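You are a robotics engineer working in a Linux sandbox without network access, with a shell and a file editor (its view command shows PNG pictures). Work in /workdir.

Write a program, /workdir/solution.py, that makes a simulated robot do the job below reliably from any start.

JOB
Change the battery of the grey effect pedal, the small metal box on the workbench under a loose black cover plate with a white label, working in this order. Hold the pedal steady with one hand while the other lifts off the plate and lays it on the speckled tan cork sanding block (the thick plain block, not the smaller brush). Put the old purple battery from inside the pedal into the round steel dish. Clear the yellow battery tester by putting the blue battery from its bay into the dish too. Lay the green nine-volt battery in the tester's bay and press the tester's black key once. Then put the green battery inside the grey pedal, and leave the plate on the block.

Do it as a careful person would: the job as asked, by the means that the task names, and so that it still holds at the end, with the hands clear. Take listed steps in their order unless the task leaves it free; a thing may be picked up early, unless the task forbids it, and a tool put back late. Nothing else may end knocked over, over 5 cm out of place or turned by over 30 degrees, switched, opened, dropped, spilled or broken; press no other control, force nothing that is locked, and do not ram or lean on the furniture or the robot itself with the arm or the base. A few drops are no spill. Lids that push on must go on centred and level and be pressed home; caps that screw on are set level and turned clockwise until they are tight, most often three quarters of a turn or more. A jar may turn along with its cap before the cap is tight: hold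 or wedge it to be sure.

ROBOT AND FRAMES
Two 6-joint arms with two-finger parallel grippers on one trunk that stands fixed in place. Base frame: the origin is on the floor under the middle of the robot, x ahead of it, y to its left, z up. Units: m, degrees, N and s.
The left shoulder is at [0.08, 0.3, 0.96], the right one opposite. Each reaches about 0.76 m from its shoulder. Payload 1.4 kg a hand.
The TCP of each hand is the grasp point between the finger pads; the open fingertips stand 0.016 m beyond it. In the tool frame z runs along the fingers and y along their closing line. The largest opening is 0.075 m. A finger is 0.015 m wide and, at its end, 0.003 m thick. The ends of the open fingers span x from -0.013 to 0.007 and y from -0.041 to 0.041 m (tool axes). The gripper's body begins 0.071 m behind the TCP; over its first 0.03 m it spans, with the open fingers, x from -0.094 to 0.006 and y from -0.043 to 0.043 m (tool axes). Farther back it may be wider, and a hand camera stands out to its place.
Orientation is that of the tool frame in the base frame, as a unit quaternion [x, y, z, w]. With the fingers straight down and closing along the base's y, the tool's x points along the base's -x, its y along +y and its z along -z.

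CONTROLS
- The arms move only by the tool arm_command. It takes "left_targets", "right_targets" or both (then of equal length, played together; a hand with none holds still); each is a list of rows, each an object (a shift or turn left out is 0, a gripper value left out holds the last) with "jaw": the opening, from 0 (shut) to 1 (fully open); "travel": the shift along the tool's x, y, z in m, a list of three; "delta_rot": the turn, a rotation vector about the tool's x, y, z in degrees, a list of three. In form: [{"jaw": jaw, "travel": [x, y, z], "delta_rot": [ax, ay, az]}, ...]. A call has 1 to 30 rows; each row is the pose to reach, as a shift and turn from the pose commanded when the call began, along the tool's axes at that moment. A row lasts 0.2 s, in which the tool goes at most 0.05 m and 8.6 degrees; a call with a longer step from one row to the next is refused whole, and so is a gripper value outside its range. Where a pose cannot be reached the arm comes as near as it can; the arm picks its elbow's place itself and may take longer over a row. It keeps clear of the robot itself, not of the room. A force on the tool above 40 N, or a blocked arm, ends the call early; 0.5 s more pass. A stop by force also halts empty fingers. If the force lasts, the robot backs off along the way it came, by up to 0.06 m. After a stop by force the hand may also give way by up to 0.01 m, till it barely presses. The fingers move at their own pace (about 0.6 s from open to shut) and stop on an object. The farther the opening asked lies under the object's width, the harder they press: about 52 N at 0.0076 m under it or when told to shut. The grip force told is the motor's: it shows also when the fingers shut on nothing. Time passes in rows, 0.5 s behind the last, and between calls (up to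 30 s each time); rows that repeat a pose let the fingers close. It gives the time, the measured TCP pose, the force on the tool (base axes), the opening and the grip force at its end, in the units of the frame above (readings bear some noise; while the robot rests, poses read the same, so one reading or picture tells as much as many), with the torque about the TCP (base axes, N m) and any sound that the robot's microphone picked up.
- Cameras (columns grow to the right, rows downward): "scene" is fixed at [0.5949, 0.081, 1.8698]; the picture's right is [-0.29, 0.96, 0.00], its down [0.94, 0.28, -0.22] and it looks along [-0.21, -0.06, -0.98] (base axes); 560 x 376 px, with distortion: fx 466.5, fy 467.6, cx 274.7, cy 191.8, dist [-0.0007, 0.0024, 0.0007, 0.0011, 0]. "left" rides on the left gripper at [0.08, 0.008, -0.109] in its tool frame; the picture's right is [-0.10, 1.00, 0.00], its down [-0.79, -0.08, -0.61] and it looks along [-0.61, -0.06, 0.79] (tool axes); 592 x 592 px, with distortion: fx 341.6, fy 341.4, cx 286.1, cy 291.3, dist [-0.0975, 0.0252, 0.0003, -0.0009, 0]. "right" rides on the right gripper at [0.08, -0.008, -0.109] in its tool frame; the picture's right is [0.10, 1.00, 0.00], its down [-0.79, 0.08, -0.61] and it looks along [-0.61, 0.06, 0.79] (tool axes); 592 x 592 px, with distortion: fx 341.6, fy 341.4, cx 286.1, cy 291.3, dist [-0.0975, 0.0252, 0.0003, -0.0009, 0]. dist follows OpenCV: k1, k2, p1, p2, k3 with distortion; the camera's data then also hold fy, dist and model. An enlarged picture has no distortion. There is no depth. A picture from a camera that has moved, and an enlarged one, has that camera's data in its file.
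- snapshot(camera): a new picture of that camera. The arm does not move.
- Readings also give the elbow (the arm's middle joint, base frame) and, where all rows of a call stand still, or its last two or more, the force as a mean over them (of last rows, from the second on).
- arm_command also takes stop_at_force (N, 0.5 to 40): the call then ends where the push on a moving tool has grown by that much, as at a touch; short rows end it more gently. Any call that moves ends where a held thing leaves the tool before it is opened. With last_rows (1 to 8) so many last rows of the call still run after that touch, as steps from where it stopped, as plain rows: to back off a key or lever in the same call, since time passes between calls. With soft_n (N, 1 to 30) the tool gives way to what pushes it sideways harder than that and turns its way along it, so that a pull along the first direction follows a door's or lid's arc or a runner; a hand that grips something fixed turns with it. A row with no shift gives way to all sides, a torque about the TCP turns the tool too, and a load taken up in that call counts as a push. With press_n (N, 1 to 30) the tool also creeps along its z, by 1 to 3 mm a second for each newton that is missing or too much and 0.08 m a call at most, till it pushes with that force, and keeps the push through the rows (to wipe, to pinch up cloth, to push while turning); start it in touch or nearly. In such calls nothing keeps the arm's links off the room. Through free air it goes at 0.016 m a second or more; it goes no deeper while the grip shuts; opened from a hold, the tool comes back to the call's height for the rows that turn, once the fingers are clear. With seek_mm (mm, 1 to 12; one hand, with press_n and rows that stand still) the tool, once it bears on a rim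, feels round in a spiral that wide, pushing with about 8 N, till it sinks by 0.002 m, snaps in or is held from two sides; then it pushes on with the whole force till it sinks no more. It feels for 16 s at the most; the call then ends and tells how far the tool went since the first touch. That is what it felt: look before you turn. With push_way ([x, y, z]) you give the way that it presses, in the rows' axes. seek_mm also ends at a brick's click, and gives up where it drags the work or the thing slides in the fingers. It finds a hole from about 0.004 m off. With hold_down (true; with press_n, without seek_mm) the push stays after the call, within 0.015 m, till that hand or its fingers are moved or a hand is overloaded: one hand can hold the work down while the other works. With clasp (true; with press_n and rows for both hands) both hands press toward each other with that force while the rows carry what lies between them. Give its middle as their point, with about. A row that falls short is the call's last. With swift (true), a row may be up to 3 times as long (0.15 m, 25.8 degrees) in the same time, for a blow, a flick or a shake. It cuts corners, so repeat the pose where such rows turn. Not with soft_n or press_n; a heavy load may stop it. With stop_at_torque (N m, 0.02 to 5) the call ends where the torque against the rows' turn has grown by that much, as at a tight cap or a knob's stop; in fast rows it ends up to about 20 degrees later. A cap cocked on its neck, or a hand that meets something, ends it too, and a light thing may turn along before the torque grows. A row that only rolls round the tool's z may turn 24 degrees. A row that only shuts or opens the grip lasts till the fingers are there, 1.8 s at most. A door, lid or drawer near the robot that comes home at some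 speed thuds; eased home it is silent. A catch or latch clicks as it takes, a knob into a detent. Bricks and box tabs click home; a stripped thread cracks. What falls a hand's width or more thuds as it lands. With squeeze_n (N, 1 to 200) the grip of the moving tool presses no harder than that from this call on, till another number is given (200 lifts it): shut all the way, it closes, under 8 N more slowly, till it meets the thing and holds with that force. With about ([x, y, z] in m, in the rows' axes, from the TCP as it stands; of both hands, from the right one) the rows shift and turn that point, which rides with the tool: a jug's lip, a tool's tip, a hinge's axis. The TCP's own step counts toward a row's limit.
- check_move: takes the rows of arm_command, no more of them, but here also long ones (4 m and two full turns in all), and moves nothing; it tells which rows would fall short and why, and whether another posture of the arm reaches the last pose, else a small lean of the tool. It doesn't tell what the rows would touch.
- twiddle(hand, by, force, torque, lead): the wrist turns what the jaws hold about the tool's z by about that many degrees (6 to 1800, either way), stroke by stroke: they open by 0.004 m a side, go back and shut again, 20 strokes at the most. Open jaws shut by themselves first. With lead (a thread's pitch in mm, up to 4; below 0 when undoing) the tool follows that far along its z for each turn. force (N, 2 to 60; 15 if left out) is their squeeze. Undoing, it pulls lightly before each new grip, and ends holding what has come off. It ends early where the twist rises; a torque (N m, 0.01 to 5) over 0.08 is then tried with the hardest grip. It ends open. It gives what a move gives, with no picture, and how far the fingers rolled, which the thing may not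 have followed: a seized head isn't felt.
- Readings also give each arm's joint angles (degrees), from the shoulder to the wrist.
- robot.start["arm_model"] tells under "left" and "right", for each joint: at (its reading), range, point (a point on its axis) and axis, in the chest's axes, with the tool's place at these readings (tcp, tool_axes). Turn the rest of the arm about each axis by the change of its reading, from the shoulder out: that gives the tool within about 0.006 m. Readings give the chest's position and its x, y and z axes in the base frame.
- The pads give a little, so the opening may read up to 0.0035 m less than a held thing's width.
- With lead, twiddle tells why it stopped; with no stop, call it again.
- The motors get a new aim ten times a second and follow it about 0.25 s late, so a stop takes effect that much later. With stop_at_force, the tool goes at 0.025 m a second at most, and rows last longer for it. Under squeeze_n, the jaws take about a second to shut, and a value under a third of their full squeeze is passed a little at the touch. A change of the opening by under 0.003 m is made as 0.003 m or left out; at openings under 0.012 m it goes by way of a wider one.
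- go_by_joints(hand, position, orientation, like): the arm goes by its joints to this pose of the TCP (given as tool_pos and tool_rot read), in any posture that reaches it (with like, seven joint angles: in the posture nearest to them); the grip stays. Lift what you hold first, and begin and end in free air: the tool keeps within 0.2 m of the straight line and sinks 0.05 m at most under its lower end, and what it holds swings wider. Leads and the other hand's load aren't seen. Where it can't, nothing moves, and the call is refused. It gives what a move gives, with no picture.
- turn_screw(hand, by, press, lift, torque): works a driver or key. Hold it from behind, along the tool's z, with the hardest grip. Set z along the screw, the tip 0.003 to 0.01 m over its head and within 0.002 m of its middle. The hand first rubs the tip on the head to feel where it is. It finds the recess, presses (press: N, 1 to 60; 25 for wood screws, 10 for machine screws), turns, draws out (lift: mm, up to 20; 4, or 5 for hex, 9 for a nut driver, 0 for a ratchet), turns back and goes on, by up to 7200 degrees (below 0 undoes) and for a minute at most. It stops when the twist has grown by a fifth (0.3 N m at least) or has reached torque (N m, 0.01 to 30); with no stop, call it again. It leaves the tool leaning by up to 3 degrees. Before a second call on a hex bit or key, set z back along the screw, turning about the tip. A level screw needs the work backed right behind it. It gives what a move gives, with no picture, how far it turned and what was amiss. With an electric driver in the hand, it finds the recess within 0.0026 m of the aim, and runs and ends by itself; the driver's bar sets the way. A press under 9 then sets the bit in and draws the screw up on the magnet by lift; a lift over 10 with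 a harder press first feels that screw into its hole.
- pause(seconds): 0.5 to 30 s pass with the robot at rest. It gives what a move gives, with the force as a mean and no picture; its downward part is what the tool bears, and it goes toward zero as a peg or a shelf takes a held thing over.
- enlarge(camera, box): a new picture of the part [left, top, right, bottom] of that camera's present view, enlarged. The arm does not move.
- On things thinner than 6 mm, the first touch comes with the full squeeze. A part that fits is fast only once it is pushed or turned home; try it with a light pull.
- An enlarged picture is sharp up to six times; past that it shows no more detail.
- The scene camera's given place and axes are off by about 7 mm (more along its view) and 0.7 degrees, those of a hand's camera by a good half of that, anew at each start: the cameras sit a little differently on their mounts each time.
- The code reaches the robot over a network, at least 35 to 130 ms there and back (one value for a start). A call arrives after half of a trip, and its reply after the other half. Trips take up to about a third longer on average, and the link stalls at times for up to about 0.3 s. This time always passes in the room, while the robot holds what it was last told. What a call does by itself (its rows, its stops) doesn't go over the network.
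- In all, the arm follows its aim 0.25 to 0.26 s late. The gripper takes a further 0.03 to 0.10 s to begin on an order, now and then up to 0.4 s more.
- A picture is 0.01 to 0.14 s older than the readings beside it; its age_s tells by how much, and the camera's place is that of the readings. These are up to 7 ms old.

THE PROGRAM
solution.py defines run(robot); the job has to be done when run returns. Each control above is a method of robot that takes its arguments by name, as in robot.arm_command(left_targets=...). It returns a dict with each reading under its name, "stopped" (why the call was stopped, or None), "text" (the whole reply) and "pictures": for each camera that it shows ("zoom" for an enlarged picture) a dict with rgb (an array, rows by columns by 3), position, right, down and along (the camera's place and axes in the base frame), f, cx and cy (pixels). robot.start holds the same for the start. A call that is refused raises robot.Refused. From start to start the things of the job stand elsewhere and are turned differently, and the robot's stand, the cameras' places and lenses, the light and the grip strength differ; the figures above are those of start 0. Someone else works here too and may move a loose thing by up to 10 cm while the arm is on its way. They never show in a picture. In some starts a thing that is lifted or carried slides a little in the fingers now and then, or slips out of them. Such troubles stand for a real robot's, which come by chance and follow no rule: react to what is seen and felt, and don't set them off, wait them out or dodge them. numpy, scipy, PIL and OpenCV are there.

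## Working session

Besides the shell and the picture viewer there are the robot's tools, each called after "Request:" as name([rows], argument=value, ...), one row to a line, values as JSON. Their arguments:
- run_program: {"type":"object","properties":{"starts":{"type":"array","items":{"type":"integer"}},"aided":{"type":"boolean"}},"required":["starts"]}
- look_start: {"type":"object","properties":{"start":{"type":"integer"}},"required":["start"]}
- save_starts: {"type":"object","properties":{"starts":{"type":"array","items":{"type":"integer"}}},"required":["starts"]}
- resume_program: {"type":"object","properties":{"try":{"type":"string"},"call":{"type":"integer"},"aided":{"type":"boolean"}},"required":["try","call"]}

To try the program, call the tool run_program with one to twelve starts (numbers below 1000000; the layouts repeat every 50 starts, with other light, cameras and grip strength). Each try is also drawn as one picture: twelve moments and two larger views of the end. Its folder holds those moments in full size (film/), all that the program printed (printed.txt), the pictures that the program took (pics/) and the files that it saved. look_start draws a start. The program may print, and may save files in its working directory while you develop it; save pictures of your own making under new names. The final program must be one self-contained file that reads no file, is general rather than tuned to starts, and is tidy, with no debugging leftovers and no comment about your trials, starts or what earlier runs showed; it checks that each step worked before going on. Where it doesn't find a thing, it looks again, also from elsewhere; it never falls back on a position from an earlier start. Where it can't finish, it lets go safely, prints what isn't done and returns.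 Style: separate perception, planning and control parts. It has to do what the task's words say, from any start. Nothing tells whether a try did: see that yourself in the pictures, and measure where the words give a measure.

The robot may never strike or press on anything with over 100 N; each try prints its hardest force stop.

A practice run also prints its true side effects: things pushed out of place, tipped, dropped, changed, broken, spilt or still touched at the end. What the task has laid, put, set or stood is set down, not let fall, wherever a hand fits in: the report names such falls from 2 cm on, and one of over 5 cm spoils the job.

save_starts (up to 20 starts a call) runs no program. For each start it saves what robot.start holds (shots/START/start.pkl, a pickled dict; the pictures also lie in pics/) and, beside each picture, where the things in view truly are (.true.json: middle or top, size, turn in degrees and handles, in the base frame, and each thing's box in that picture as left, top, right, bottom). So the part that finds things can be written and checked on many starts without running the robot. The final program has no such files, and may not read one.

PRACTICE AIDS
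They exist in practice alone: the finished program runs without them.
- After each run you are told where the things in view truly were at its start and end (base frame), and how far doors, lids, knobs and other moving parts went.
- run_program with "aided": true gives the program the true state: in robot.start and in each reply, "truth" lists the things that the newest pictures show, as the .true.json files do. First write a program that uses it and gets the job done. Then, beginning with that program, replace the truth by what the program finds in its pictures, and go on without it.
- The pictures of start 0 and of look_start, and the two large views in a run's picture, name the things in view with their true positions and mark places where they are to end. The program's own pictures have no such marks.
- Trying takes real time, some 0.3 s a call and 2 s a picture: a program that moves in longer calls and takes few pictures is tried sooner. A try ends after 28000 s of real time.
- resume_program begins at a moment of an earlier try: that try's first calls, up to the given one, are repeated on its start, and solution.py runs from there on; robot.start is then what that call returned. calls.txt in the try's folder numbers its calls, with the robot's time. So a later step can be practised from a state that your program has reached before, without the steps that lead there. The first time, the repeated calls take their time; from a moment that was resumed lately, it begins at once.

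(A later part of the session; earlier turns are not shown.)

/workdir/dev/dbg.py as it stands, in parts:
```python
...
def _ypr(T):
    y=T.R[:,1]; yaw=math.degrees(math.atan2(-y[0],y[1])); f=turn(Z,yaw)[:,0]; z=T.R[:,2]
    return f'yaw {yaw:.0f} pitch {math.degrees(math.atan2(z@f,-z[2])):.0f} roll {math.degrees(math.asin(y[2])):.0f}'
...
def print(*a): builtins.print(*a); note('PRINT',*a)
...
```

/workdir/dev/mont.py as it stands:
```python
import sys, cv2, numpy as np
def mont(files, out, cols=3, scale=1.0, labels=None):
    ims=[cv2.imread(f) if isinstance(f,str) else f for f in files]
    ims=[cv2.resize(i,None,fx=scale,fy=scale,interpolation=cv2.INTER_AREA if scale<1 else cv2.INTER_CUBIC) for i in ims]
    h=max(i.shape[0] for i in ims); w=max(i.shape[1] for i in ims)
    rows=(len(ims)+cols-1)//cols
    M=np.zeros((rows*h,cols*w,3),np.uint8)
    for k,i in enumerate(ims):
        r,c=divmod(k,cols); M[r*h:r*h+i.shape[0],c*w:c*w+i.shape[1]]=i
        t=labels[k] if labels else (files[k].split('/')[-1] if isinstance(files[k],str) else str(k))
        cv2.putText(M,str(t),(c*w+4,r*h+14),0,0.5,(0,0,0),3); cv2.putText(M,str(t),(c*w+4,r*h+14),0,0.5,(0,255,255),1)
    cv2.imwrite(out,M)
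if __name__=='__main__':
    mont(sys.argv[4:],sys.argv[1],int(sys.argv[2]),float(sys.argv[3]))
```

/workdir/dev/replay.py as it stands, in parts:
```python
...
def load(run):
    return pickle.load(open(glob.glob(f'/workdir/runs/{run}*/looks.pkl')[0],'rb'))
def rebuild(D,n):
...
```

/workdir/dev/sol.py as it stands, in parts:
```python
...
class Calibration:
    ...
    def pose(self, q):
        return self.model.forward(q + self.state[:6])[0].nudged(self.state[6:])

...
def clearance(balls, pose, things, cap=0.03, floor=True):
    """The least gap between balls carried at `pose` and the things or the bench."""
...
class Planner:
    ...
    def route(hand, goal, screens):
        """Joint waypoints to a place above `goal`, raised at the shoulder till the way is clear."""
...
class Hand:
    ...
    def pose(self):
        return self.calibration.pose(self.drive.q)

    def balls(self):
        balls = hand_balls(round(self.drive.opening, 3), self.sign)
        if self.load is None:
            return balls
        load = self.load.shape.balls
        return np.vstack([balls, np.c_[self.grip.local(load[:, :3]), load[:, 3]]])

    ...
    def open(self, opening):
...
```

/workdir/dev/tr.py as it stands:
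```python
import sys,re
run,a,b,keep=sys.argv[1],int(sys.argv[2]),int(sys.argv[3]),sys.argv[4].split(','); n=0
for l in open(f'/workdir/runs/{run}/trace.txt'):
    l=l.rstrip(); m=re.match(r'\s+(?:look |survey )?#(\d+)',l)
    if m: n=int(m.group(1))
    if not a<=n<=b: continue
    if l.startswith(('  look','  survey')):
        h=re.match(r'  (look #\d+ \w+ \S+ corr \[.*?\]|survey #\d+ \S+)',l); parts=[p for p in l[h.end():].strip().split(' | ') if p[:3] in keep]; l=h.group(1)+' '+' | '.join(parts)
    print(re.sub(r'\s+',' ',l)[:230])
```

```bash
cd /workdir/runs; python3 ../dev/tr.py 028_start53 28 50 blo,dis,pla,ped | grep -v "^ #"; cd 028_start53; ls v0[34]*; python3 ../../dev/mont.py ../../view/a.png 3 0.6 $(ls v04* | tail -2) v051_left.jpg v059_left.jpg v060_scene.jpg v063_left.jpg
```

```text
look #29 left 1.7s/m53 corr [ 0. 0.2 0.6 0.1 0.4 -0.1] pla 0.80/206 e[7.7 4.5 0.5]-0 | ped 0.88/135 e[9.1 5.1 0. ]0 | blo? 0.51/92 e[ 7.2 3.9 -0. ]0 | dis 0.85/120 e[ 5.1 2.4 -0. ]
look #31 left 1.8s/m53 corr [-0.9 -1.1 -0.3 -0. 0. -0.1] pla 0.79/206 e[7.8 4.8 0.5]-0 | ped 0.91/133 e[9.2 5.5 0. ]0 | blo? 0.52/94 e[ 7.2 3.9 -0. ]0 | dis 0.81/110 e[ 5. 2.1 -0. ]
 steer miss [0.7 2.5 2.8 0.2] angle 0.3
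look #33 left 2.1s/m54 corr [-0.1 0.2 0.2 0. -0. -0. ] pla 0.77/206 e[7.8 4.8 0.5]-0 | ped 0.90/134 e[9. 5.4 0. ]0 | blo 0.54/94 e[13.8 7.5 -0. ]-0 | dis 0.81/112 e[ 4.8 1.8 -0. ]
 steer miss [0.2 0.9 2.7 0.2] angle 0.6
 lowered; off by [-0.2 -0. 0.9] (0.0, np.float64(0.0036666666695978436)) {}
look #35 left 1.7s/m56 corr [-0.4 -0.6 -0.1 0.1 -0.1 0. ] pla 0.70/206 e[7.3 4.8 0.5]-0 | ped 0.92/104 e[9.6 4.3 0. ]0 | blo 0.58/89 e[14.6 7.7 0. ]-0 | dis 0.96/60 e[ 4.3 1.5 -0. ]
look #37 left 1.8s/m56 corr [ 0.1 0.2 -0.4 0.1 -0. 0.1] pla 0.70/206 e[7.1 4.7 0.5]-0 | ped 0.91/109 e[9.6 4.3 0. ]0 | blo 0.58/88 e[14.8 7.7 0. ]-0 | dis 0.97/62 e[ 4.2 1.2 -0. ]
look #41 left 1.9s/m56 corr [ 0.1 -0.2 -0. -0. 0.1 -0. ] pla 0.72/206 e[7.2 4.8 0.5]-0 | ped 0.90/100 e[9.6 4.4 0. ]0 | blo 0.56/84 e[14.7 7.2 -0. ]-0 | dis 0.96/59 e[ 4.1 1.1 -0. ]
look #45 left 2.1s/m55 corr [ 0.4 0. 0.1 -0.1 -0. -0. ] pla 0.68/204 e[7.5 4.6 0.5]-0 | ped 0.89/106 e[9.7 4.4 0. ]0 | blo 0.59/80 e[14.7 7. -0. ]0 | dis 0.96/51 e[ 3.9 1.1 -0. ]
look #48 left 2.1s/m50 corr [ 0.3 -0.1 -0.8 0.1 0.2 -0.1] pla* 0.77/191 e[8.1 5.4 0.1]-0 | ped 0.84/64 e[9.6 4.5 0. ]0 | blo 0.61/85 e[13.7 6.9 -0. ]0 | dis 0.87/113 e[ 4.3 1.3 -0. ]
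 grip [-39.2 0.4 43.6] yaw -1 pitch 39 roll 2 load tilt [-1.7 0.8]
 approach left block cost 2.36 at [487.7 230.2 922.4] yaw -94 pitch 40 roll 6 open 75
v031_left.jpg
v033_left.jpg
v035_left.jpg
v037_left.jpg
v041_left.jpg
v045_left.jpg
v048_left.jpg
```

View /workdir/view/a.png

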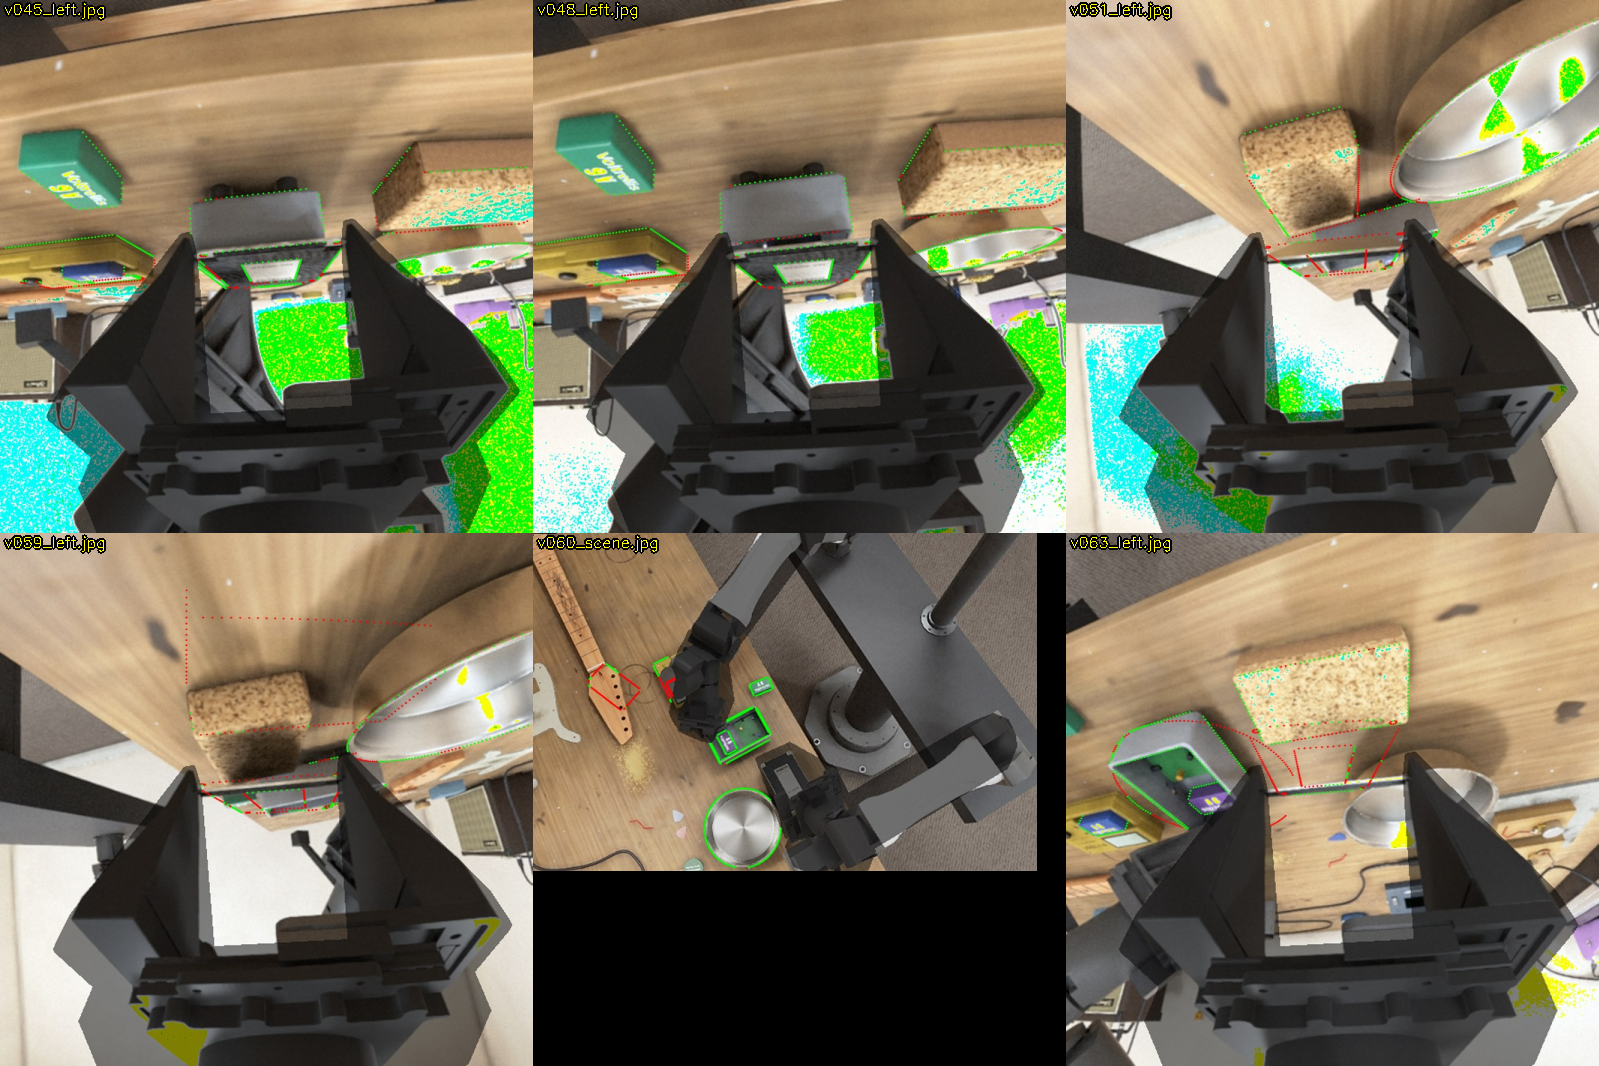

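```bash
cd /workdir/dev; cat > t52.py <<'EOF'
"""held things: belief against truth (height error and tilt)"""
import pickle,glob,sys,numpy as np
for f in sorted(sum([glob.glob(f'/workdir/runs/{g}/looks.pkl') for g in sys.argv[1:]],[])):
    Ls=[l for l in pickle.load(open(f,'rb'))['looks'] if 'n' in l]; o=[]; G0=None; gx=''
    for a,b in zip(Ls,Ls[1:]):
        if a['kind']!='look': continue
        h=a['hands'][a['side']]; ld=h['load']
        if not ld: continue
        A=dict(a['after']); T=a['truth'][ld]; R=A[ld][1]; tilt=np.degrees(np.arccos(abs(R[2,2]))); ez=(A[ld][0][2]-T['centre'][2])*1e3
        hb=b['hands'][a['side']]; slid=hb['load'] and np.abs(hb['firm'][1]-h['firm'][1]).max()+np.abs(hb['firm'][0]-h['firm'][0]).max()>1e-9
        if ld=='plate': gx='x%.0f'%(h['grip'][0][0]*1e3)
        if abs(tilt-T['tilt'])>5 or abs(ez)>4.5 or slid: o.append(f"{ld[:3]}{a['n']} {'S ' if slid else ''}ez{ez:.0f} {tilt:.0f}/{T['tilt']}")
    print(f.split('/')[3],gx,'; '.join(o))
EOF
timeout 500 python3 t52.py '017*' '019*' '020*' '021*' '025*' '028*'
```

```text
017_start10 x-43 
017_start11 x-59 
017_start12 x-55 
017_start13 x-52 
017_start14 x-57 
017_start4 x-57 pur102 S ez-7 18/8; pur104 ez-7 19/7; pur106 ez-6 18/8; pur108 ez-6 18/8; pur110 ez-6 18/7; blu130 ez2 7/1; blu132 ez2 7/17; blu134 ez2 4/14
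017_start7  
017_start9 x-47 
019_start15 x-55 
019_start16 x-54 
019_start17 x-54 blu113 S ez-0 14/15; gre172 ez-2 1/7; gre176 S ez-2 11/11
019_start18 x-53 
019_start19 x-55 blu125 S ez0 1/1
019_start20 x-56 
019_start21 x-55 
019_start7 x-55 
020_start22 x-57 
020_start23 x-54 
020_start24 x-54 
020_start25 x-55 blu155 ez1 84/91; blu157 ez-0 78/73; blu164 ez-0 82/77
020_start26 x-56 
020_start27 x-54 
020_start28 x-55 
020_start29 x-56 blu116 ez2 19/9
020_start30 x-58 
021_start31 x-56 
021_start32 x-59 blu127 S ez4 31/6; blu129 ez2 27/2; blu131 ez3 26/0; gre226 S ez-0 2/0
021_start33 x-56 
021_start34 x-56 
021_start35 x-54 
021_start36 x-55 
021_start37 x-57 blu133 S ez1 17/18; blu135 S ez-5 1/14; blu137 ez-4 1/15; blu139 ez-4 1/15; blu141 ez-5 1/16; blu143 ez-4 1/15; gre198 S ez-1 10/10
021_start38 x-58 
021_start39 x-55 pur109 ez30 10/5; pur113 ez-31 7/2
025_start12 x-57 
025_start31 x-57 
025_start32 x-56 
025_start33 x-57 
025_start35 x-55 
025_start37 x-57 
025_start39 x-53 
025_start4 x-58 
028_start12 x-57 
028_start31 x-55 
028_start35 x-56 blu120 S ez1 9/1; blu122 S ez0 2/2; gre206 S ez-1 1/1
028_start39 x-57 pla56 ez19 4/25; pla58 ez16 2/16; pla64 ez12 1/11; pla69 ez12 1/11; pla72 ez12 1/12; pla77 ez11 0/12
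028_start4 x-56 pur75 S ez-0 9/9; blu118 S ez1 7/1; blu120 S ez-0 2/2
028_start50 x-57 pur79 S ez-0 2/2; gre157 S ez-3 4/0
028_start51 x-66 pla54 ez13 3/14; pla56 S ez-1 10/13; blu140 S ez1 8/1; blu142 S ez1 7/8
028_start53 x-58 pla51 ez15 9/22; pla53 ez13 7/18; pla59 ez11 6/15; pla62 ez12 24/38; pla63 ez12 24/38; pla65 ez12 5/20; pla67 ez12 4/19; pla73 ez12 4/17
028_start56 x-56 
```

```bash
cd /workdir/runs; python3 ../dev/tr.py 028_start53 45 51 blo,pla; python3 ../dev/tr.py 028_start39 50 60 blo,pla; python3 ../dev/tr.py 028_start51 48 58 blo,pla; cat ../src/40_arm_model.py; ls 028_start53/film 028_start39/film
```

```text
look #45 left 2.1s/m55 corr [ 0.4 0. 0.1 -0.1 -0. -0. ] pla 0.68/204 e[7.5 4.6 0.5]-0 | blo 0.59/80 e[14.7 7. -0. ]0
 #46 t=124 left rows=1 jaw=0.0 [440.5 41.7 931.6] w=71.1 g=53 F= [-4. 2.7 0.2]
 #47 t=125 left rows=3 [438.2 43.7 944.5] w=71.1 g=53 F= [-1.6 0.5 -4.1]
look #48 left 2.1s/m50 corr [ 0.3 -0.1 -0.8 0.1 0.2 -0.1] pla* 0.77/191 e[8.1 5.4 0.1]-0 | blo 0.61/85 e[13.7 6.9 -0. ]0
 grip [-39.2 0.4 43.6] yaw -1 pitch 39 roll 2 load tilt [-1.7 0.8]
 approach left block cost 2.36 at [487.7 230.2 922.4] yaw -94 pitch 40 roll 6 open 75
 #49 t=135 left rows=30 [ 458.7 228.5 1087.5] w=71.1 g=53 F= [-6.8 -1.8 -5.4]
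 #50 t=137 left rows=8 [481.5 230.4 963.3] w=71.1 g=53 F= [ 1.4 -1. 0.3]
look #51 left 3.4s/m18 corr [ 0.7 -1.6 0.7 -0.7 -0.9 0.4] pla* 0.00/0 e[ 6.2 0.8 15.2]-3 | blo 0.55/116 e[11.2 6.4 -0. ]1
 grip [-39.2 0.4 43.6] yaw -94 pitch 41 roll 10 load tilt [-0.2 9.2]
look #50 left 2.1s/m40 corr [-0.1 0. -0.1 0. 0. -0. ] pla 0.76/203 e[-5.2 17.7 0.5]0 | blo? 0.49/74 e[-8.3 14.5 -0. ]0
 #51 t=112 left rows=1 jaw=0.0 [442.3 -61.9 936. ] w=70.9 g=57 F= [-2.5 4.3 -0.2]
 #52 t=114 left rows=3 [440.9 -59.9 951.2] w=70.9 g=57 F= [-2.8 5.5 -2.6]
look #53 left 2.2s/m36 corr [ 0.8 -0.3 -0.4 -0.1 0.1 -0. ] pla* 0.77/190 e[-4. 18.1 -0.6]0 | blo? 0.50/80 e[-8.3 14.5 -0. ]0
 grip [-37.2 0.4 44. ] yaw 1 pitch 40 roll 1 load tilt [-0.9 0.4]
 approach left block cost 0.29 at [446.1 120.7 920.5] yaw -105 pitch 41 roll 1 open 75
 #54 t=123 left rows=30 [ 434.4 108.2 1077.7] w=70.9 g=58 F= [ 7.7 -2.3 3.2]
 #55 t=126 left rows=11 [452.5 107.5 963.3] w=70.9 g=57 F= [-3.4 1.3 0.6]
look #56 left 1.5s/m16 corr [-1.6 0.6 2.1 0.6 -0.9 0.5] pla* 0.26/206 e[-9.4 14. 19.3]-2 | blo 0.67/116 e[-8. 13.5 -0. ]0
 grip [-37.2 0.4 44. ] yaw -105 pitch 40 roll 5 load tilt [-1.2 3.7]
 #57 t=129 left rows=4 [454.8 99.1 944.2] w=70.9 g=57 F= [-5.5 0.2 0.4]
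look #58 left 1.4s/m14 corr [-0.5 0.8 -0.2 -0. 0.1 -0.1] pla* 0.32/120 e[-7.5 16.3 16.3]0 | blo 0.73/94 e[-7.2 13.2 -0. ]2
 grip [-37.2 0.4 44. ] yaw -105 pitch 43 roll 1 load tilt [2. 0.1]
 steer miss [-0.1 -5. -8.8 1.1] angle 2.3
 #59 t=131 left rows=2 [454.6 100.4 935.9] w=70.9 g=57 F= [ 4.1 -0.8 1.6]
 #60 t=132 left rows=2 [454.6 100.9 935.8] w=70.9 g=57 F= [ 4.5 -1.5 2.2]
look #48 left 5.2s/m45 corr [ 0.1 -0. 0.2 -0. -0. 0. ] pla 0.49/108 e[ 3.5 -3.3 0.5]-0 | blo 0.63/75 e[ 2.5 -1.9 0. ]1
 #49 t=151 left rows=1 jaw=0.0 [439.8 32.8 939.4] w=71.0 g=55 F= [ 0.1 -1.3 1.5]
 #50 t=153 left rows=3 [437. 34.4 956.7] w=71.0 g=55 F= [-1.4 1.3 -2.3]
look #51 left 2.0s/m38 corr [-0.1 0.4 0. 0. 0.3 0.2] pla* 0.87/188 e[ 4. -2.8 0.8]1 | blo 0.79/76 e[ 3. -2.2 -0. ]1
 grip [-44.1 -0.6 36.6] yaw 0 pitch 32 roll 2 load tilt [-1.3 0.8]
 approach left block cost 0.05 at [442.6 198.7 917.9] yaw -86 pitch 33 roll 2 open 75
 #52 t=162 left rows=30 [430.7 205.7 997.2] w=71.0 g=54 F= [-5.6 0.2 -3.8]
 #53 t=163 left rows=3 [432.3 206.8 956.4] w=71.0 g=54 F= [-2.7 -1.2 -2.3]
look #54 left 1.4s/m29 corr [-2.2 -0. 2.9 -0.3 -1.2 -0.2] pla* 0.42/181 e[ 1.3 -3.5 13. ]-0 | blo 0.90/70 e[ 2.7 -4.1 0. ]1
 grip [-44.1 -0.6 36.6] yaw -86 pitch 34 roll 5 load tilt [0.3 3.5]
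 #55 t=166 left rows=4 [440.5 199.8 939.3] w=71.0 g=55 F= [-4. -0.2 -0.4]
look #56 left 1.4s/m28 corr [ 1. 1.4 0.3 -0.1 0. 0.5] pla* 0.54/160 e[ 2. -11.5 -0.9]-1 | blo 0.89/63 e[ 3.1 -5. 0. ]1
 grip [-43. -1.6 51.2] SLID yaw -86 pitch 34 roll 2 load tilt [-10.3 -0.8]
PRINT Trying again: the block is not where it was.
 #57 t=169 left rows=2 [438.7 201.2 942.7] w=71.0 g=54 F= [-5.2 0.1 -2.7]
survey #58 5.8s blo? 0.44/104 e[ 3.1 -5. 0. ]1
MOVE plate
# ======================================================================================
# Planning: the arm's geometry
# ======================================================================================

class Kinematics:
    """A turret, three pitch joints in one plane, a wrist that swings out of it, and a roll."""

    def __init__(self, model, chest):
        self.joints = [k for k, axis in enumerate(model["axis"]) if np.linalg.norm(axis) > 0.5]
        self.at = np.array(model["at"])[self.joints]
        self.limits = np.array(model["range"])[self.joints]
        self.points = chest(np.array(model["point"])[self.joints])
        self.axes = unit(np.array(model["axis"])[self.joints] @ chest.R.T)
        self.tool = chest @ Pose(model["tcp"],
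                                 Rotation.from_matrix(np.array(model["tool_axes"]).T).as_matrix())
        wrist = self.points[5] + self.axes[5] * (self.axes[5] @ (self.points[4] - self.points[5]))
        self.wrist_in_tool = self.tool.local(wrist)
        outward = np.cross(self.axes[1], Z)
        shoulder, elbow, knuckle, centre = (
            complex((p - self.points[0]) @ outward, p[2]) for p in (*self.points[1:4], wrist))
        self.shoulder, self.links = shoulder, np.array([elbow - shoulder, knuckle - elbow])
        self.last_link = centre - knuckle
        self.signs = np.array([np.sign(self.axes[0, 2]), 1, 1, 1,
                               np.sign(np.cross(self.axes[4], self.tool.R[:, 2]) @ self.axes[1]),
                               np.sign(self.axes[5] @ self.tool.R[:, 2])])
        self.pitch_at = np.angle(complex(self.tool.R[:, 2] @ outward, self.tool.R[2, 2]))
        self.zero = self._angles(self.tool.p[None], self.tool.R[None])[0][0]

    def forward(self, q):
        """The tool's pose, and a point on each joint's axis with that axis."""
        moved, points, axes = Pose(), [], []
        for point, axis, angle in zip(self.points, self.axes, q - self.at):
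            points.append(moved(point))
            axes.append(moved.R @ axis)
            R = turn(axis, angle)
            moved = moved @ Pose(point - R @ point, R)
        return moved @ self.tool, np.array(points), np.array(axes)

    def slopes(self, q):
        """The tool's pose, and its twist for a degree of each joint."""
        tool, points, axes = self.forward(q)
        return tool, np.radians(np.vstack([np.cross(axes, tool.p - points).T, axes.T]))

    def spine(self, q):
        """Points along the middle of the arm from the elbow to the wrist, and of the hand."""
        tool, points, _ = self.forward(q)
        wrist = tool(self.wrist_in_tool)
        return (np.vstack([np.linspace(points[2], points[3], 12), np.linspace(points[3], wrist, 4)]),
                np.linspace(wrist, tool([-0.015, 0, -0.06]), 6))

    def jostling(self, q, obstacles):
        """The cost of coming near the other arm, which the robot would not allow."""
        others = [thing.spine for thing in obstacles if thing.spine]
        if not others:
            return 0.0
        arm, hand = self.spine(q)
        gap = min(min(cdist(np.vstack([arm, hand]), a).min(), cdist(arm, h).min()) for a, h in others)
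        return (max(0.0, 0.17 - gap) / 0.015) ** 2 if gap > 0.138 else np.inf

    def _angles(self, p, R):
        wrist = p + R @ self.wrist_in_tool
        flat = (wrist - self.points[0]) * [1, 1, 0]
        outward = unit(flat)
        normal, along = np.cross(Z, outward), R[:, :, 2]
        pitch = np.arctan2(along[:, 2], (along * outward).sum(1))
        span = (np.linalg.norm(flat, axis=1) + 1j * wrist[:, 2] - self.shoulder
                - self.last_link * np.exp(1j * (pitch - self.pitch_at)))
        a, b = np.abs(self.links)
        cosine = (np.abs(span) ** 2 + a * a - b * b) / (2 * a * np.abs(span))
        upper = a * np.exp(1j * (np.angle(span) + np.arccos(np.clip(cosine, -1, 1))))
        first, second = -np.angle(upper), -np.angle(span - upper)
        hinge = np.cross(along, normal)
        angles = np.stack([np.arctan2(outward[:, 1], outward[:, 0]), first, second - first,
                           -pitch - second, np.arcsin((along * normal).sum(1)),
                           np.arctan2((hinge * R[:, :, 1]).sum(1), -(hinge * R[:, :, 0]).sum(1))], 1)
        return np.degrees(angles), np.abs(cosine) - 1

    def inverse(self, p, R):
        """Joint angles for arrays of poses, and how many degrees each keeps from its limits."""
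        angles, excess = self._angles(p, R)
        middle = self.limits.mean(1)
        q = middle + wrap(self.at + self.signs * (angles - self.zero) - middle)
        margin = np.minimum(q - self.limits[:, 0], self.limits[:, 1] - q).min(1)
        return q, np.minimum(margin, -excess * 600)


def finger_section(z):
    """Back edge (x) and thickness of a finger at z along the tool, in mm."""
    return (np.interp(z, [-55, -48, -32, 16], [-94, -72, -49, -5]),
            np.interp(z, [-62, -14, 16], [23, 7, 3]))


@functools.lru_cache(64)
def hand_balls(opening, side):
    """Balls (x, y, z, radius) that cover a hand, in its tool frame; the fingers are points."""
    half, balls = opening / MM / 2, []
    for z in (*np.arange(16, -21, -3), -26, -33, -40, -48, -55, -62, -71):
        back, thick = finger_section(z)
        for x, y, s in itertools.product(np.linspace(6.5, back, 3 if z > -10 else 5),
                                         (0, thick), (1, -1)):
            balls.append((x, s * (half + y), z, 0))
    balls += [(x, y, -84, 16) for x in np.linspace(-80, -8, 5) for y in np.linspace(-34, 34, 4)]
    balls += [(-44, 0, z, 36) for z in (-115, -145, -175, -205)]
    balls += [(x, 0, -124, 12) for x in (0, 20, 40, 60)] + [(88, 8 * side, -122, 22)]
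    return np.array(balls) * MM


def clearance(balls, pose, things, cap=0.03, floor=True):
    """The least gap between balls carried at `pose` and the things or the bench."""
    points, radii = pose(balls[:, :3]), balls[:, 3]
    gap = min(cap, (points[:, 2] - radii).min() - BENCH) if floor else cap
    for thing in things:
        local = thing.pose.local(points)
        near = (np.abs(local) < thing.shape.extent + (radii + gap)[:, None]).all(1) if gap > 0 else []
        if np.any(near):
            gap = min(gap, (thing.shape.distance(local[near]) - radii[near]).min())
    return gap


def hand_shape(opening, side):
    """A hand as boxes, for the other hand to keep away from."""
    half, shape = opening / MM / 2, Shape()
    for low, high in ((-4, 16), (-18, -4), (-32, -18), (-46, -32), (-72, -46)):
        back, thick = finger_section(low)
        shape.box((back, 6.5), (-half - thick, half + thick), (low, high))
    shape.box((-96, 8), (-50, 50), (-100, -70))
    shape.box((-85, -5), (-40, 40), (-260, -100)).box((-5, 70), (-10, 10), (-136, -112))
    return shape.box((68, 108), (8 * side - 20, 8 * side + 20), (-142, -102)).done()


028_start39/film:
00_0s.png
01_26s.png
02_60s.png
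03_85s.png
04_112s.png
05_147s.png
06_180s.png
07_214s.png
08_277s.png
09_345s.png
10_421s.png
11_484s.png

028_start53/film:
00_0s.png
01_25s.png
02_73s.png
03_97s.png
04_125s.png
05_151s.png
06_187s.png
07_223s.png
08_289s.png
09_349s.png
10_432s.png
11_460s.png
```

```bash
cd /workdir/dev; cat > t53.py <<'EOF'
"""clearance from the holder along the plate's route"""
import sys; sys.path.insert(0,'/workdir/dev')
from replay import *
P=builtins.print
for f in sorted(sum([glob.glob(f'/workdir/runs/{g}/looks.pkl') for g in sys.argv[1:]],[])):
    D=pickle.load(open(f,'rb')); Ls=[l for l in D['looks'] if 'n' in l]
    for a,b in zip(Ls,Ls[1:]):
        if a['kind']=='look' and a['hands'][a['side']]['load']=='plate': break
    else: continue
    job,L,by=rebuild(D,a['n']); h=getattr(job.crew,a['side']); goal=b['hands'][a['side']]['q']
    screens=job.crew.screens(h); route=[h.drive.q]+job.planner.route(h,goal,screens)+[goal]; balls=h.balls(); n=len(h.load.shape.balls)
    o=[]
    for p,q in zip(route,route[1:]):
        poses=[h.calibration.pose(p+(q-p)*s) for s in np.linspace(0,1,15)]
        o.append('%.0f/%.0f'%tuple(1e3*min(clearance(bb,pose,screens,0.05,floor=False) for pose in poses) for bb in(balls[-n:],balls[:-n])))
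    P(f.split('/')[3],'load/hand',o,'z',[round(h.calibration.pose(q).p[2]*1e3) for q in route],_ypr(h.pose),'->',_ypr(h.calibration.pose(goal)),'| holder',_ypr(screens[0].pose),'tilt after',b['truth']['plate']['tilt'])
EOF
OMP_NUM_THREADS=1 timeout 550 python3 t53.py '020*' '021*' '025*' '028*'
```

```text
Traceback (most recent call last):
  File "/workdir/dev/t53.py", line 16, in <module>
    P(f.split('/')[3],'load/hand',o,'z',[round(h.calibration.pose(q).p[2]*1e3) for q in route],_ypr(h.pose),'->',_ypr(h.calibration.pose(goal)),'| holder',_ypr(screens[0].pose),'tilt after',b['truth']['plate']['tilt'])
                                                                                               ^^^^
NameError: name '_ypr' is not defined
```

```bash
cd /workdir/dev; sed -i 's/^from replay import \*/from replay import *; from replay import _ypr/' t53.py; OMP_NUM_THREADS=1 timeout 550 python3 t53.py '020*' '021*' '025*' '028*'
```

```text
020_start22 load/hand ['9/34', '9/25', '50/50', '50/50'] z [947, 960, 964, 964, 962] yaw -0 pitch 29 roll 2 -> yaw -61 pitch 32 roll 5 | holder yaw 90 pitch 50 roll -0 tilt after 5
020_start23 load/hand ['2/28', '2/25', '50/50', '50/50'] z [956, 986, 991, 964, 964] yaw -0 pitch 25 roll 2 -> yaw -85 pitch 24 roll 6 | holder yaw 90 pitch 35 roll 1 tilt after 5
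020_start24 load/hand ['8/19', '8/19', '50/50', '50/50'] z [953, 968, 972, 963, 963] yaw 0 pitch 19 roll 1 -> yaw -98 pitch 19 roll 5 | holder yaw 90 pitch 50 roll -0 tilt after 4
020_start25 load/hand ['3/22', '3/24', '50/50', '50/50'] z [952, 961, 960, 960, 958] yaw -1 pitch 34 roll 1 -> yaw 6 pitch 38 roll -0 | holder yaw 52 pitch 45 roll -0 tilt after 4
020_start26 load/hand ['12/19', '12/21', '50/50', '50/50'] z [951, 960, 965, 965, 961] yaw -0 pitch 17 roll 2 -> yaw -106 pitch 17 roll 6 | holder yaw 89 pitch 51 roll 0 tilt after 5
020_start27 load/hand ['9/18', '9/18', '50/50', '50/50'] z [960, 963, 962, 962, 962] yaw -0 pitch 20 roll 1 -> yaw -40 pitch 23 roll 2 | holder yaw 90 pitch 50 roll 1 tilt after 3
020_start28 load/hand ['11/21', '11/21', '50/50', '50/50'] z [959, 968, 971, 965, 965] yaw -2 pitch 21 roll 1 -> yaw -84 pitch 22 roll 5 | holder yaw 89 pitch 51 roll -1 tilt after 4
020_start29 load/hand ['6/20', '6/16', '50/50', '50/50'] z [956, 962, 963, 963, 963] yaw -1 pitch 19 roll 1 -> yaw -57 pitch 23 roll 5 | holder yaw 90 pitch 55 roll 0 tilt after 5
020_start30 load/hand ['-1/20', '-1/22', '50/50', '50/50'] z [954, 963, 961, 961, 956] yaw -1 pitch 33 roll 2 -> yaw 10 pitch 37 roll 0 | holder yaw 52 pitch 40 roll 0 tilt after 2
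021_start31 load/hand ['3/30', '3/33', '50/50', '50/50'] z [951, 960, 960, 960, 958] yaw -1 pitch 33 roll 2 -> yaw 0 pitch 37 roll -0 | holder yaw 61 pitch 45 roll -0 tilt after 3
021_start32 load/hand ['4/23', '4/24', '50/50', '50/50'] z [957, 963, 960, 960, 958] yaw -1 pitch 34 roll 2 -> yaw 24 pitch 36 roll -1 | holder yaw 52 pitch 51 roll -1 tilt after 3
021_start33 load/hand ['10/23', '10/29', '50/50', '50/50'] z [952, 961, 962, 962, 962] yaw -3 pitch 29 roll 1 -> yaw 33 pitch 30 roll -3 | holder yaw 61 pitch 45 roll -0 tilt after 3
021_start34 load/hand ['8/23', '8/22', '50/50', '50/50'] z [956, 962, 963, 963, 961] yaw -0 pitch 19 roll 2 -> yaw -68 pitch 21 roll 5 | holder yaw 91 pitch 56 roll 1 tilt after 5
021_start35 load/hand ['7/5', '7/15', '50/50', '50/50'] z [951, 977, 980, 964, 961] yaw -1 pitch 23 roll 1 -> yaw -92 pitch 23 roll 4 | holder yaw 60 pitch 56 roll -1 tilt after 2
021_start36 load/hand ['11/30', '11/29', '50/50', '50/50'] z [953, 962, 962, 962, 962] yaw -2 pitch 25 roll 1 -> yaw -52 pitch 28 roll 4 | holder yaw 90 pitch 50 roll 1 tilt after 4
021_start37 load/hand ['7/10', '7/15', '50/50', '50/50'] z [949, 961, 961, 961, 957] yaw 1 pitch 26 roll 4 -> yaw 13 pitch 29 roll 1 | holder yaw 61 pitch 55 roll 0 tilt after 3
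021_start38 load/hand ['-4/20', '-2/28', '50/50', '50/50'] z [948, 985, 991, 964, 962] yaw -0 pitch 33 roll 2 -> yaw -83 pitch 34 roll 5 | holder yaw 54 pitch 41 roll -1 tilt after 4
021_start39 load/hand ['9/36', '9/43', '50/50', '50/50'] z [954, 986, 991, 964, 961] yaw -7 pitch 28 roll 1 -> yaw -105 pitch 29 roll 3 | holder yaw 84 pitch 50 roll -0 tilt after 3
025_start12 load/hand ['3/21', '3/23', '50/50', '50/50'] z [950, 961, 963, 963, 963] yaw 0 pitch 29 roll 2 -> yaw 53 pitch 30 roll -4 | holder yaw 61 pitch 47 roll -1 tilt after 5
025_start31 load/hand ['3/27', '3/30', '50/50', '50/50'] z [949, 962, 960, 960, 957] yaw -1 pitch 32 roll 3 -> yaw 0 pitch 36 roll 1 | holder yaw 61 pitch 46 roll -0 tilt after 3
025_start32 load/hand ['4/25', '4/27', '50/50', '50/50'] z [952, 961, 960, 960, 958] yaw -1 pitch 34 roll 2 -> yaw 25 pitch 37 roll -2 | holder yaw 52 pitch 51 roll 1 tilt after 4
025_start33 load/hand ['5/21', '5/26', '50/50', '50/50'] z [954, 963, 961, 961, 956] yaw -2 pitch 27 roll 3 -> yaw 32 pitch 28 roll -1 | holder yaw 61 pitch 46 roll -0 tilt after 3
025_start35 load/hand ['6/7', '6/16', '50/50', '50/50'] z [957, 976, 983, 965, 962] yaw -1 pitch 25 roll 0 -> yaw -92 pitch 25 roll 8 | holder yaw 59 pitch 56 roll -1 tilt after 7
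025_start37 load/hand ['8/18', '8/21', '50/50', '50/50'] z [955, 961, 960, 960, 958] yaw 0 pitch 29 roll 2 -> yaw 12 pitch 33 roll -1 | holder yaw 61 pitch 56 roll -0 tilt after 3
025_start39 load/hand ['10/27', '10/29', '50/50', '50/50'] z [952, 962, 965, 965, 962] yaw -29 pitch 24 roll 0 -> yaw -105 pitch 25 roll 8 | holder yaw 62 pitch 40 roll 0 tilt after 8
025_start4 load/hand ['9/17', '9/21', '50/50', '50/50'] z [954, 961, 961, 961, 958] yaw -6 pitch 29 roll 3 -> yaw -32 pitch 33 roll 3 | holder yaw 54 pitch 56 roll -0 tilt after 2
028_start12 load/hand ['3/16', '3/19', '50/50', '50/50'] z [950, 961, 964, 964, 962] yaw -0 pitch 28 roll 1 -> yaw 54 pitch 28 roll -4 | holder yaw 53 pitch 41 roll -0 tilt after 5
028_start31 load/hand ['-14/19', '3/50', '50/50', '50/50'] z [951, 1061, 1061, 961, 959] yaw 0 pitch 34 roll 1 -> yaw -0 pitch 38 roll -1 | holder yaw 53 pitch 46 roll -0 tilt after 3
028_start35 load/hand ['-8/19', '-8/32', '50/50', '50/50'] z [952, 1003, 1011, 966, 961] yaw -1 pitch 33 roll 2 -> yaw -92 pitch 33 roll 9 | holder yaw 52 pitch 45 roll 0 tilt after 7
028_start39 load/hand ['-13/30', '2/50', '50/50', '50/50'] z [954, 1086, 1094, 967, 967] yaw 1 pitch 40 roll 1 -> yaw -105 pitch 40 roll 4 | holder yaw 54 pitch 45 roll -0 tilt after 25
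028_start4 load/hand ['1/29', '1/31', '50/50', '50/50'] z [952, 962, 959, 959, 957] yaw 0 pitch 39 roll 1 -> yaw -31 pitch 42 roll 1 | holder yaw 53 pitch 46 roll 0 tilt after 2
028_start50 load/hand ['-1/20', '-1/22', '50/50', '50/50'] z [953, 963, 961, 961, 961] yaw -1 pitch 34 roll 1 -> yaw 21 pitch 36 roll -2 | holder yaw 52 pitch 45 roll -0 tilt after 4
028_start51 load/hand ['-14/19', '4/50', '50/50', '50/50'] z [953, 1068, 1079, 964, 956] yaw 0 pitch 32 roll 2 -> yaw -86 pitch 33 roll 4 | holder yaw 54 pitch 46 roll -0 tilt after 14
028_start53 load/hand ['-14/28', '2/50', '50/50', '50/50'] z [950, 1084, 1097, 968, 968] yaw -0 pitch 39 roll 2 -> yaw -94 pitch 40 roll 10 | holder yaw 53 pitch 46 roll -0 tilt after 22
028_start56 load/hand ['-0/16', '-0/19', '50/50', '50/50'] z [952, 968, 974, 966, 960] yaw -1 pitch 29 roll 1 -> yaw 70 pitch 29 roll -8 | holder yaw 53 pitch 46 roll -0 tilt after 9
```

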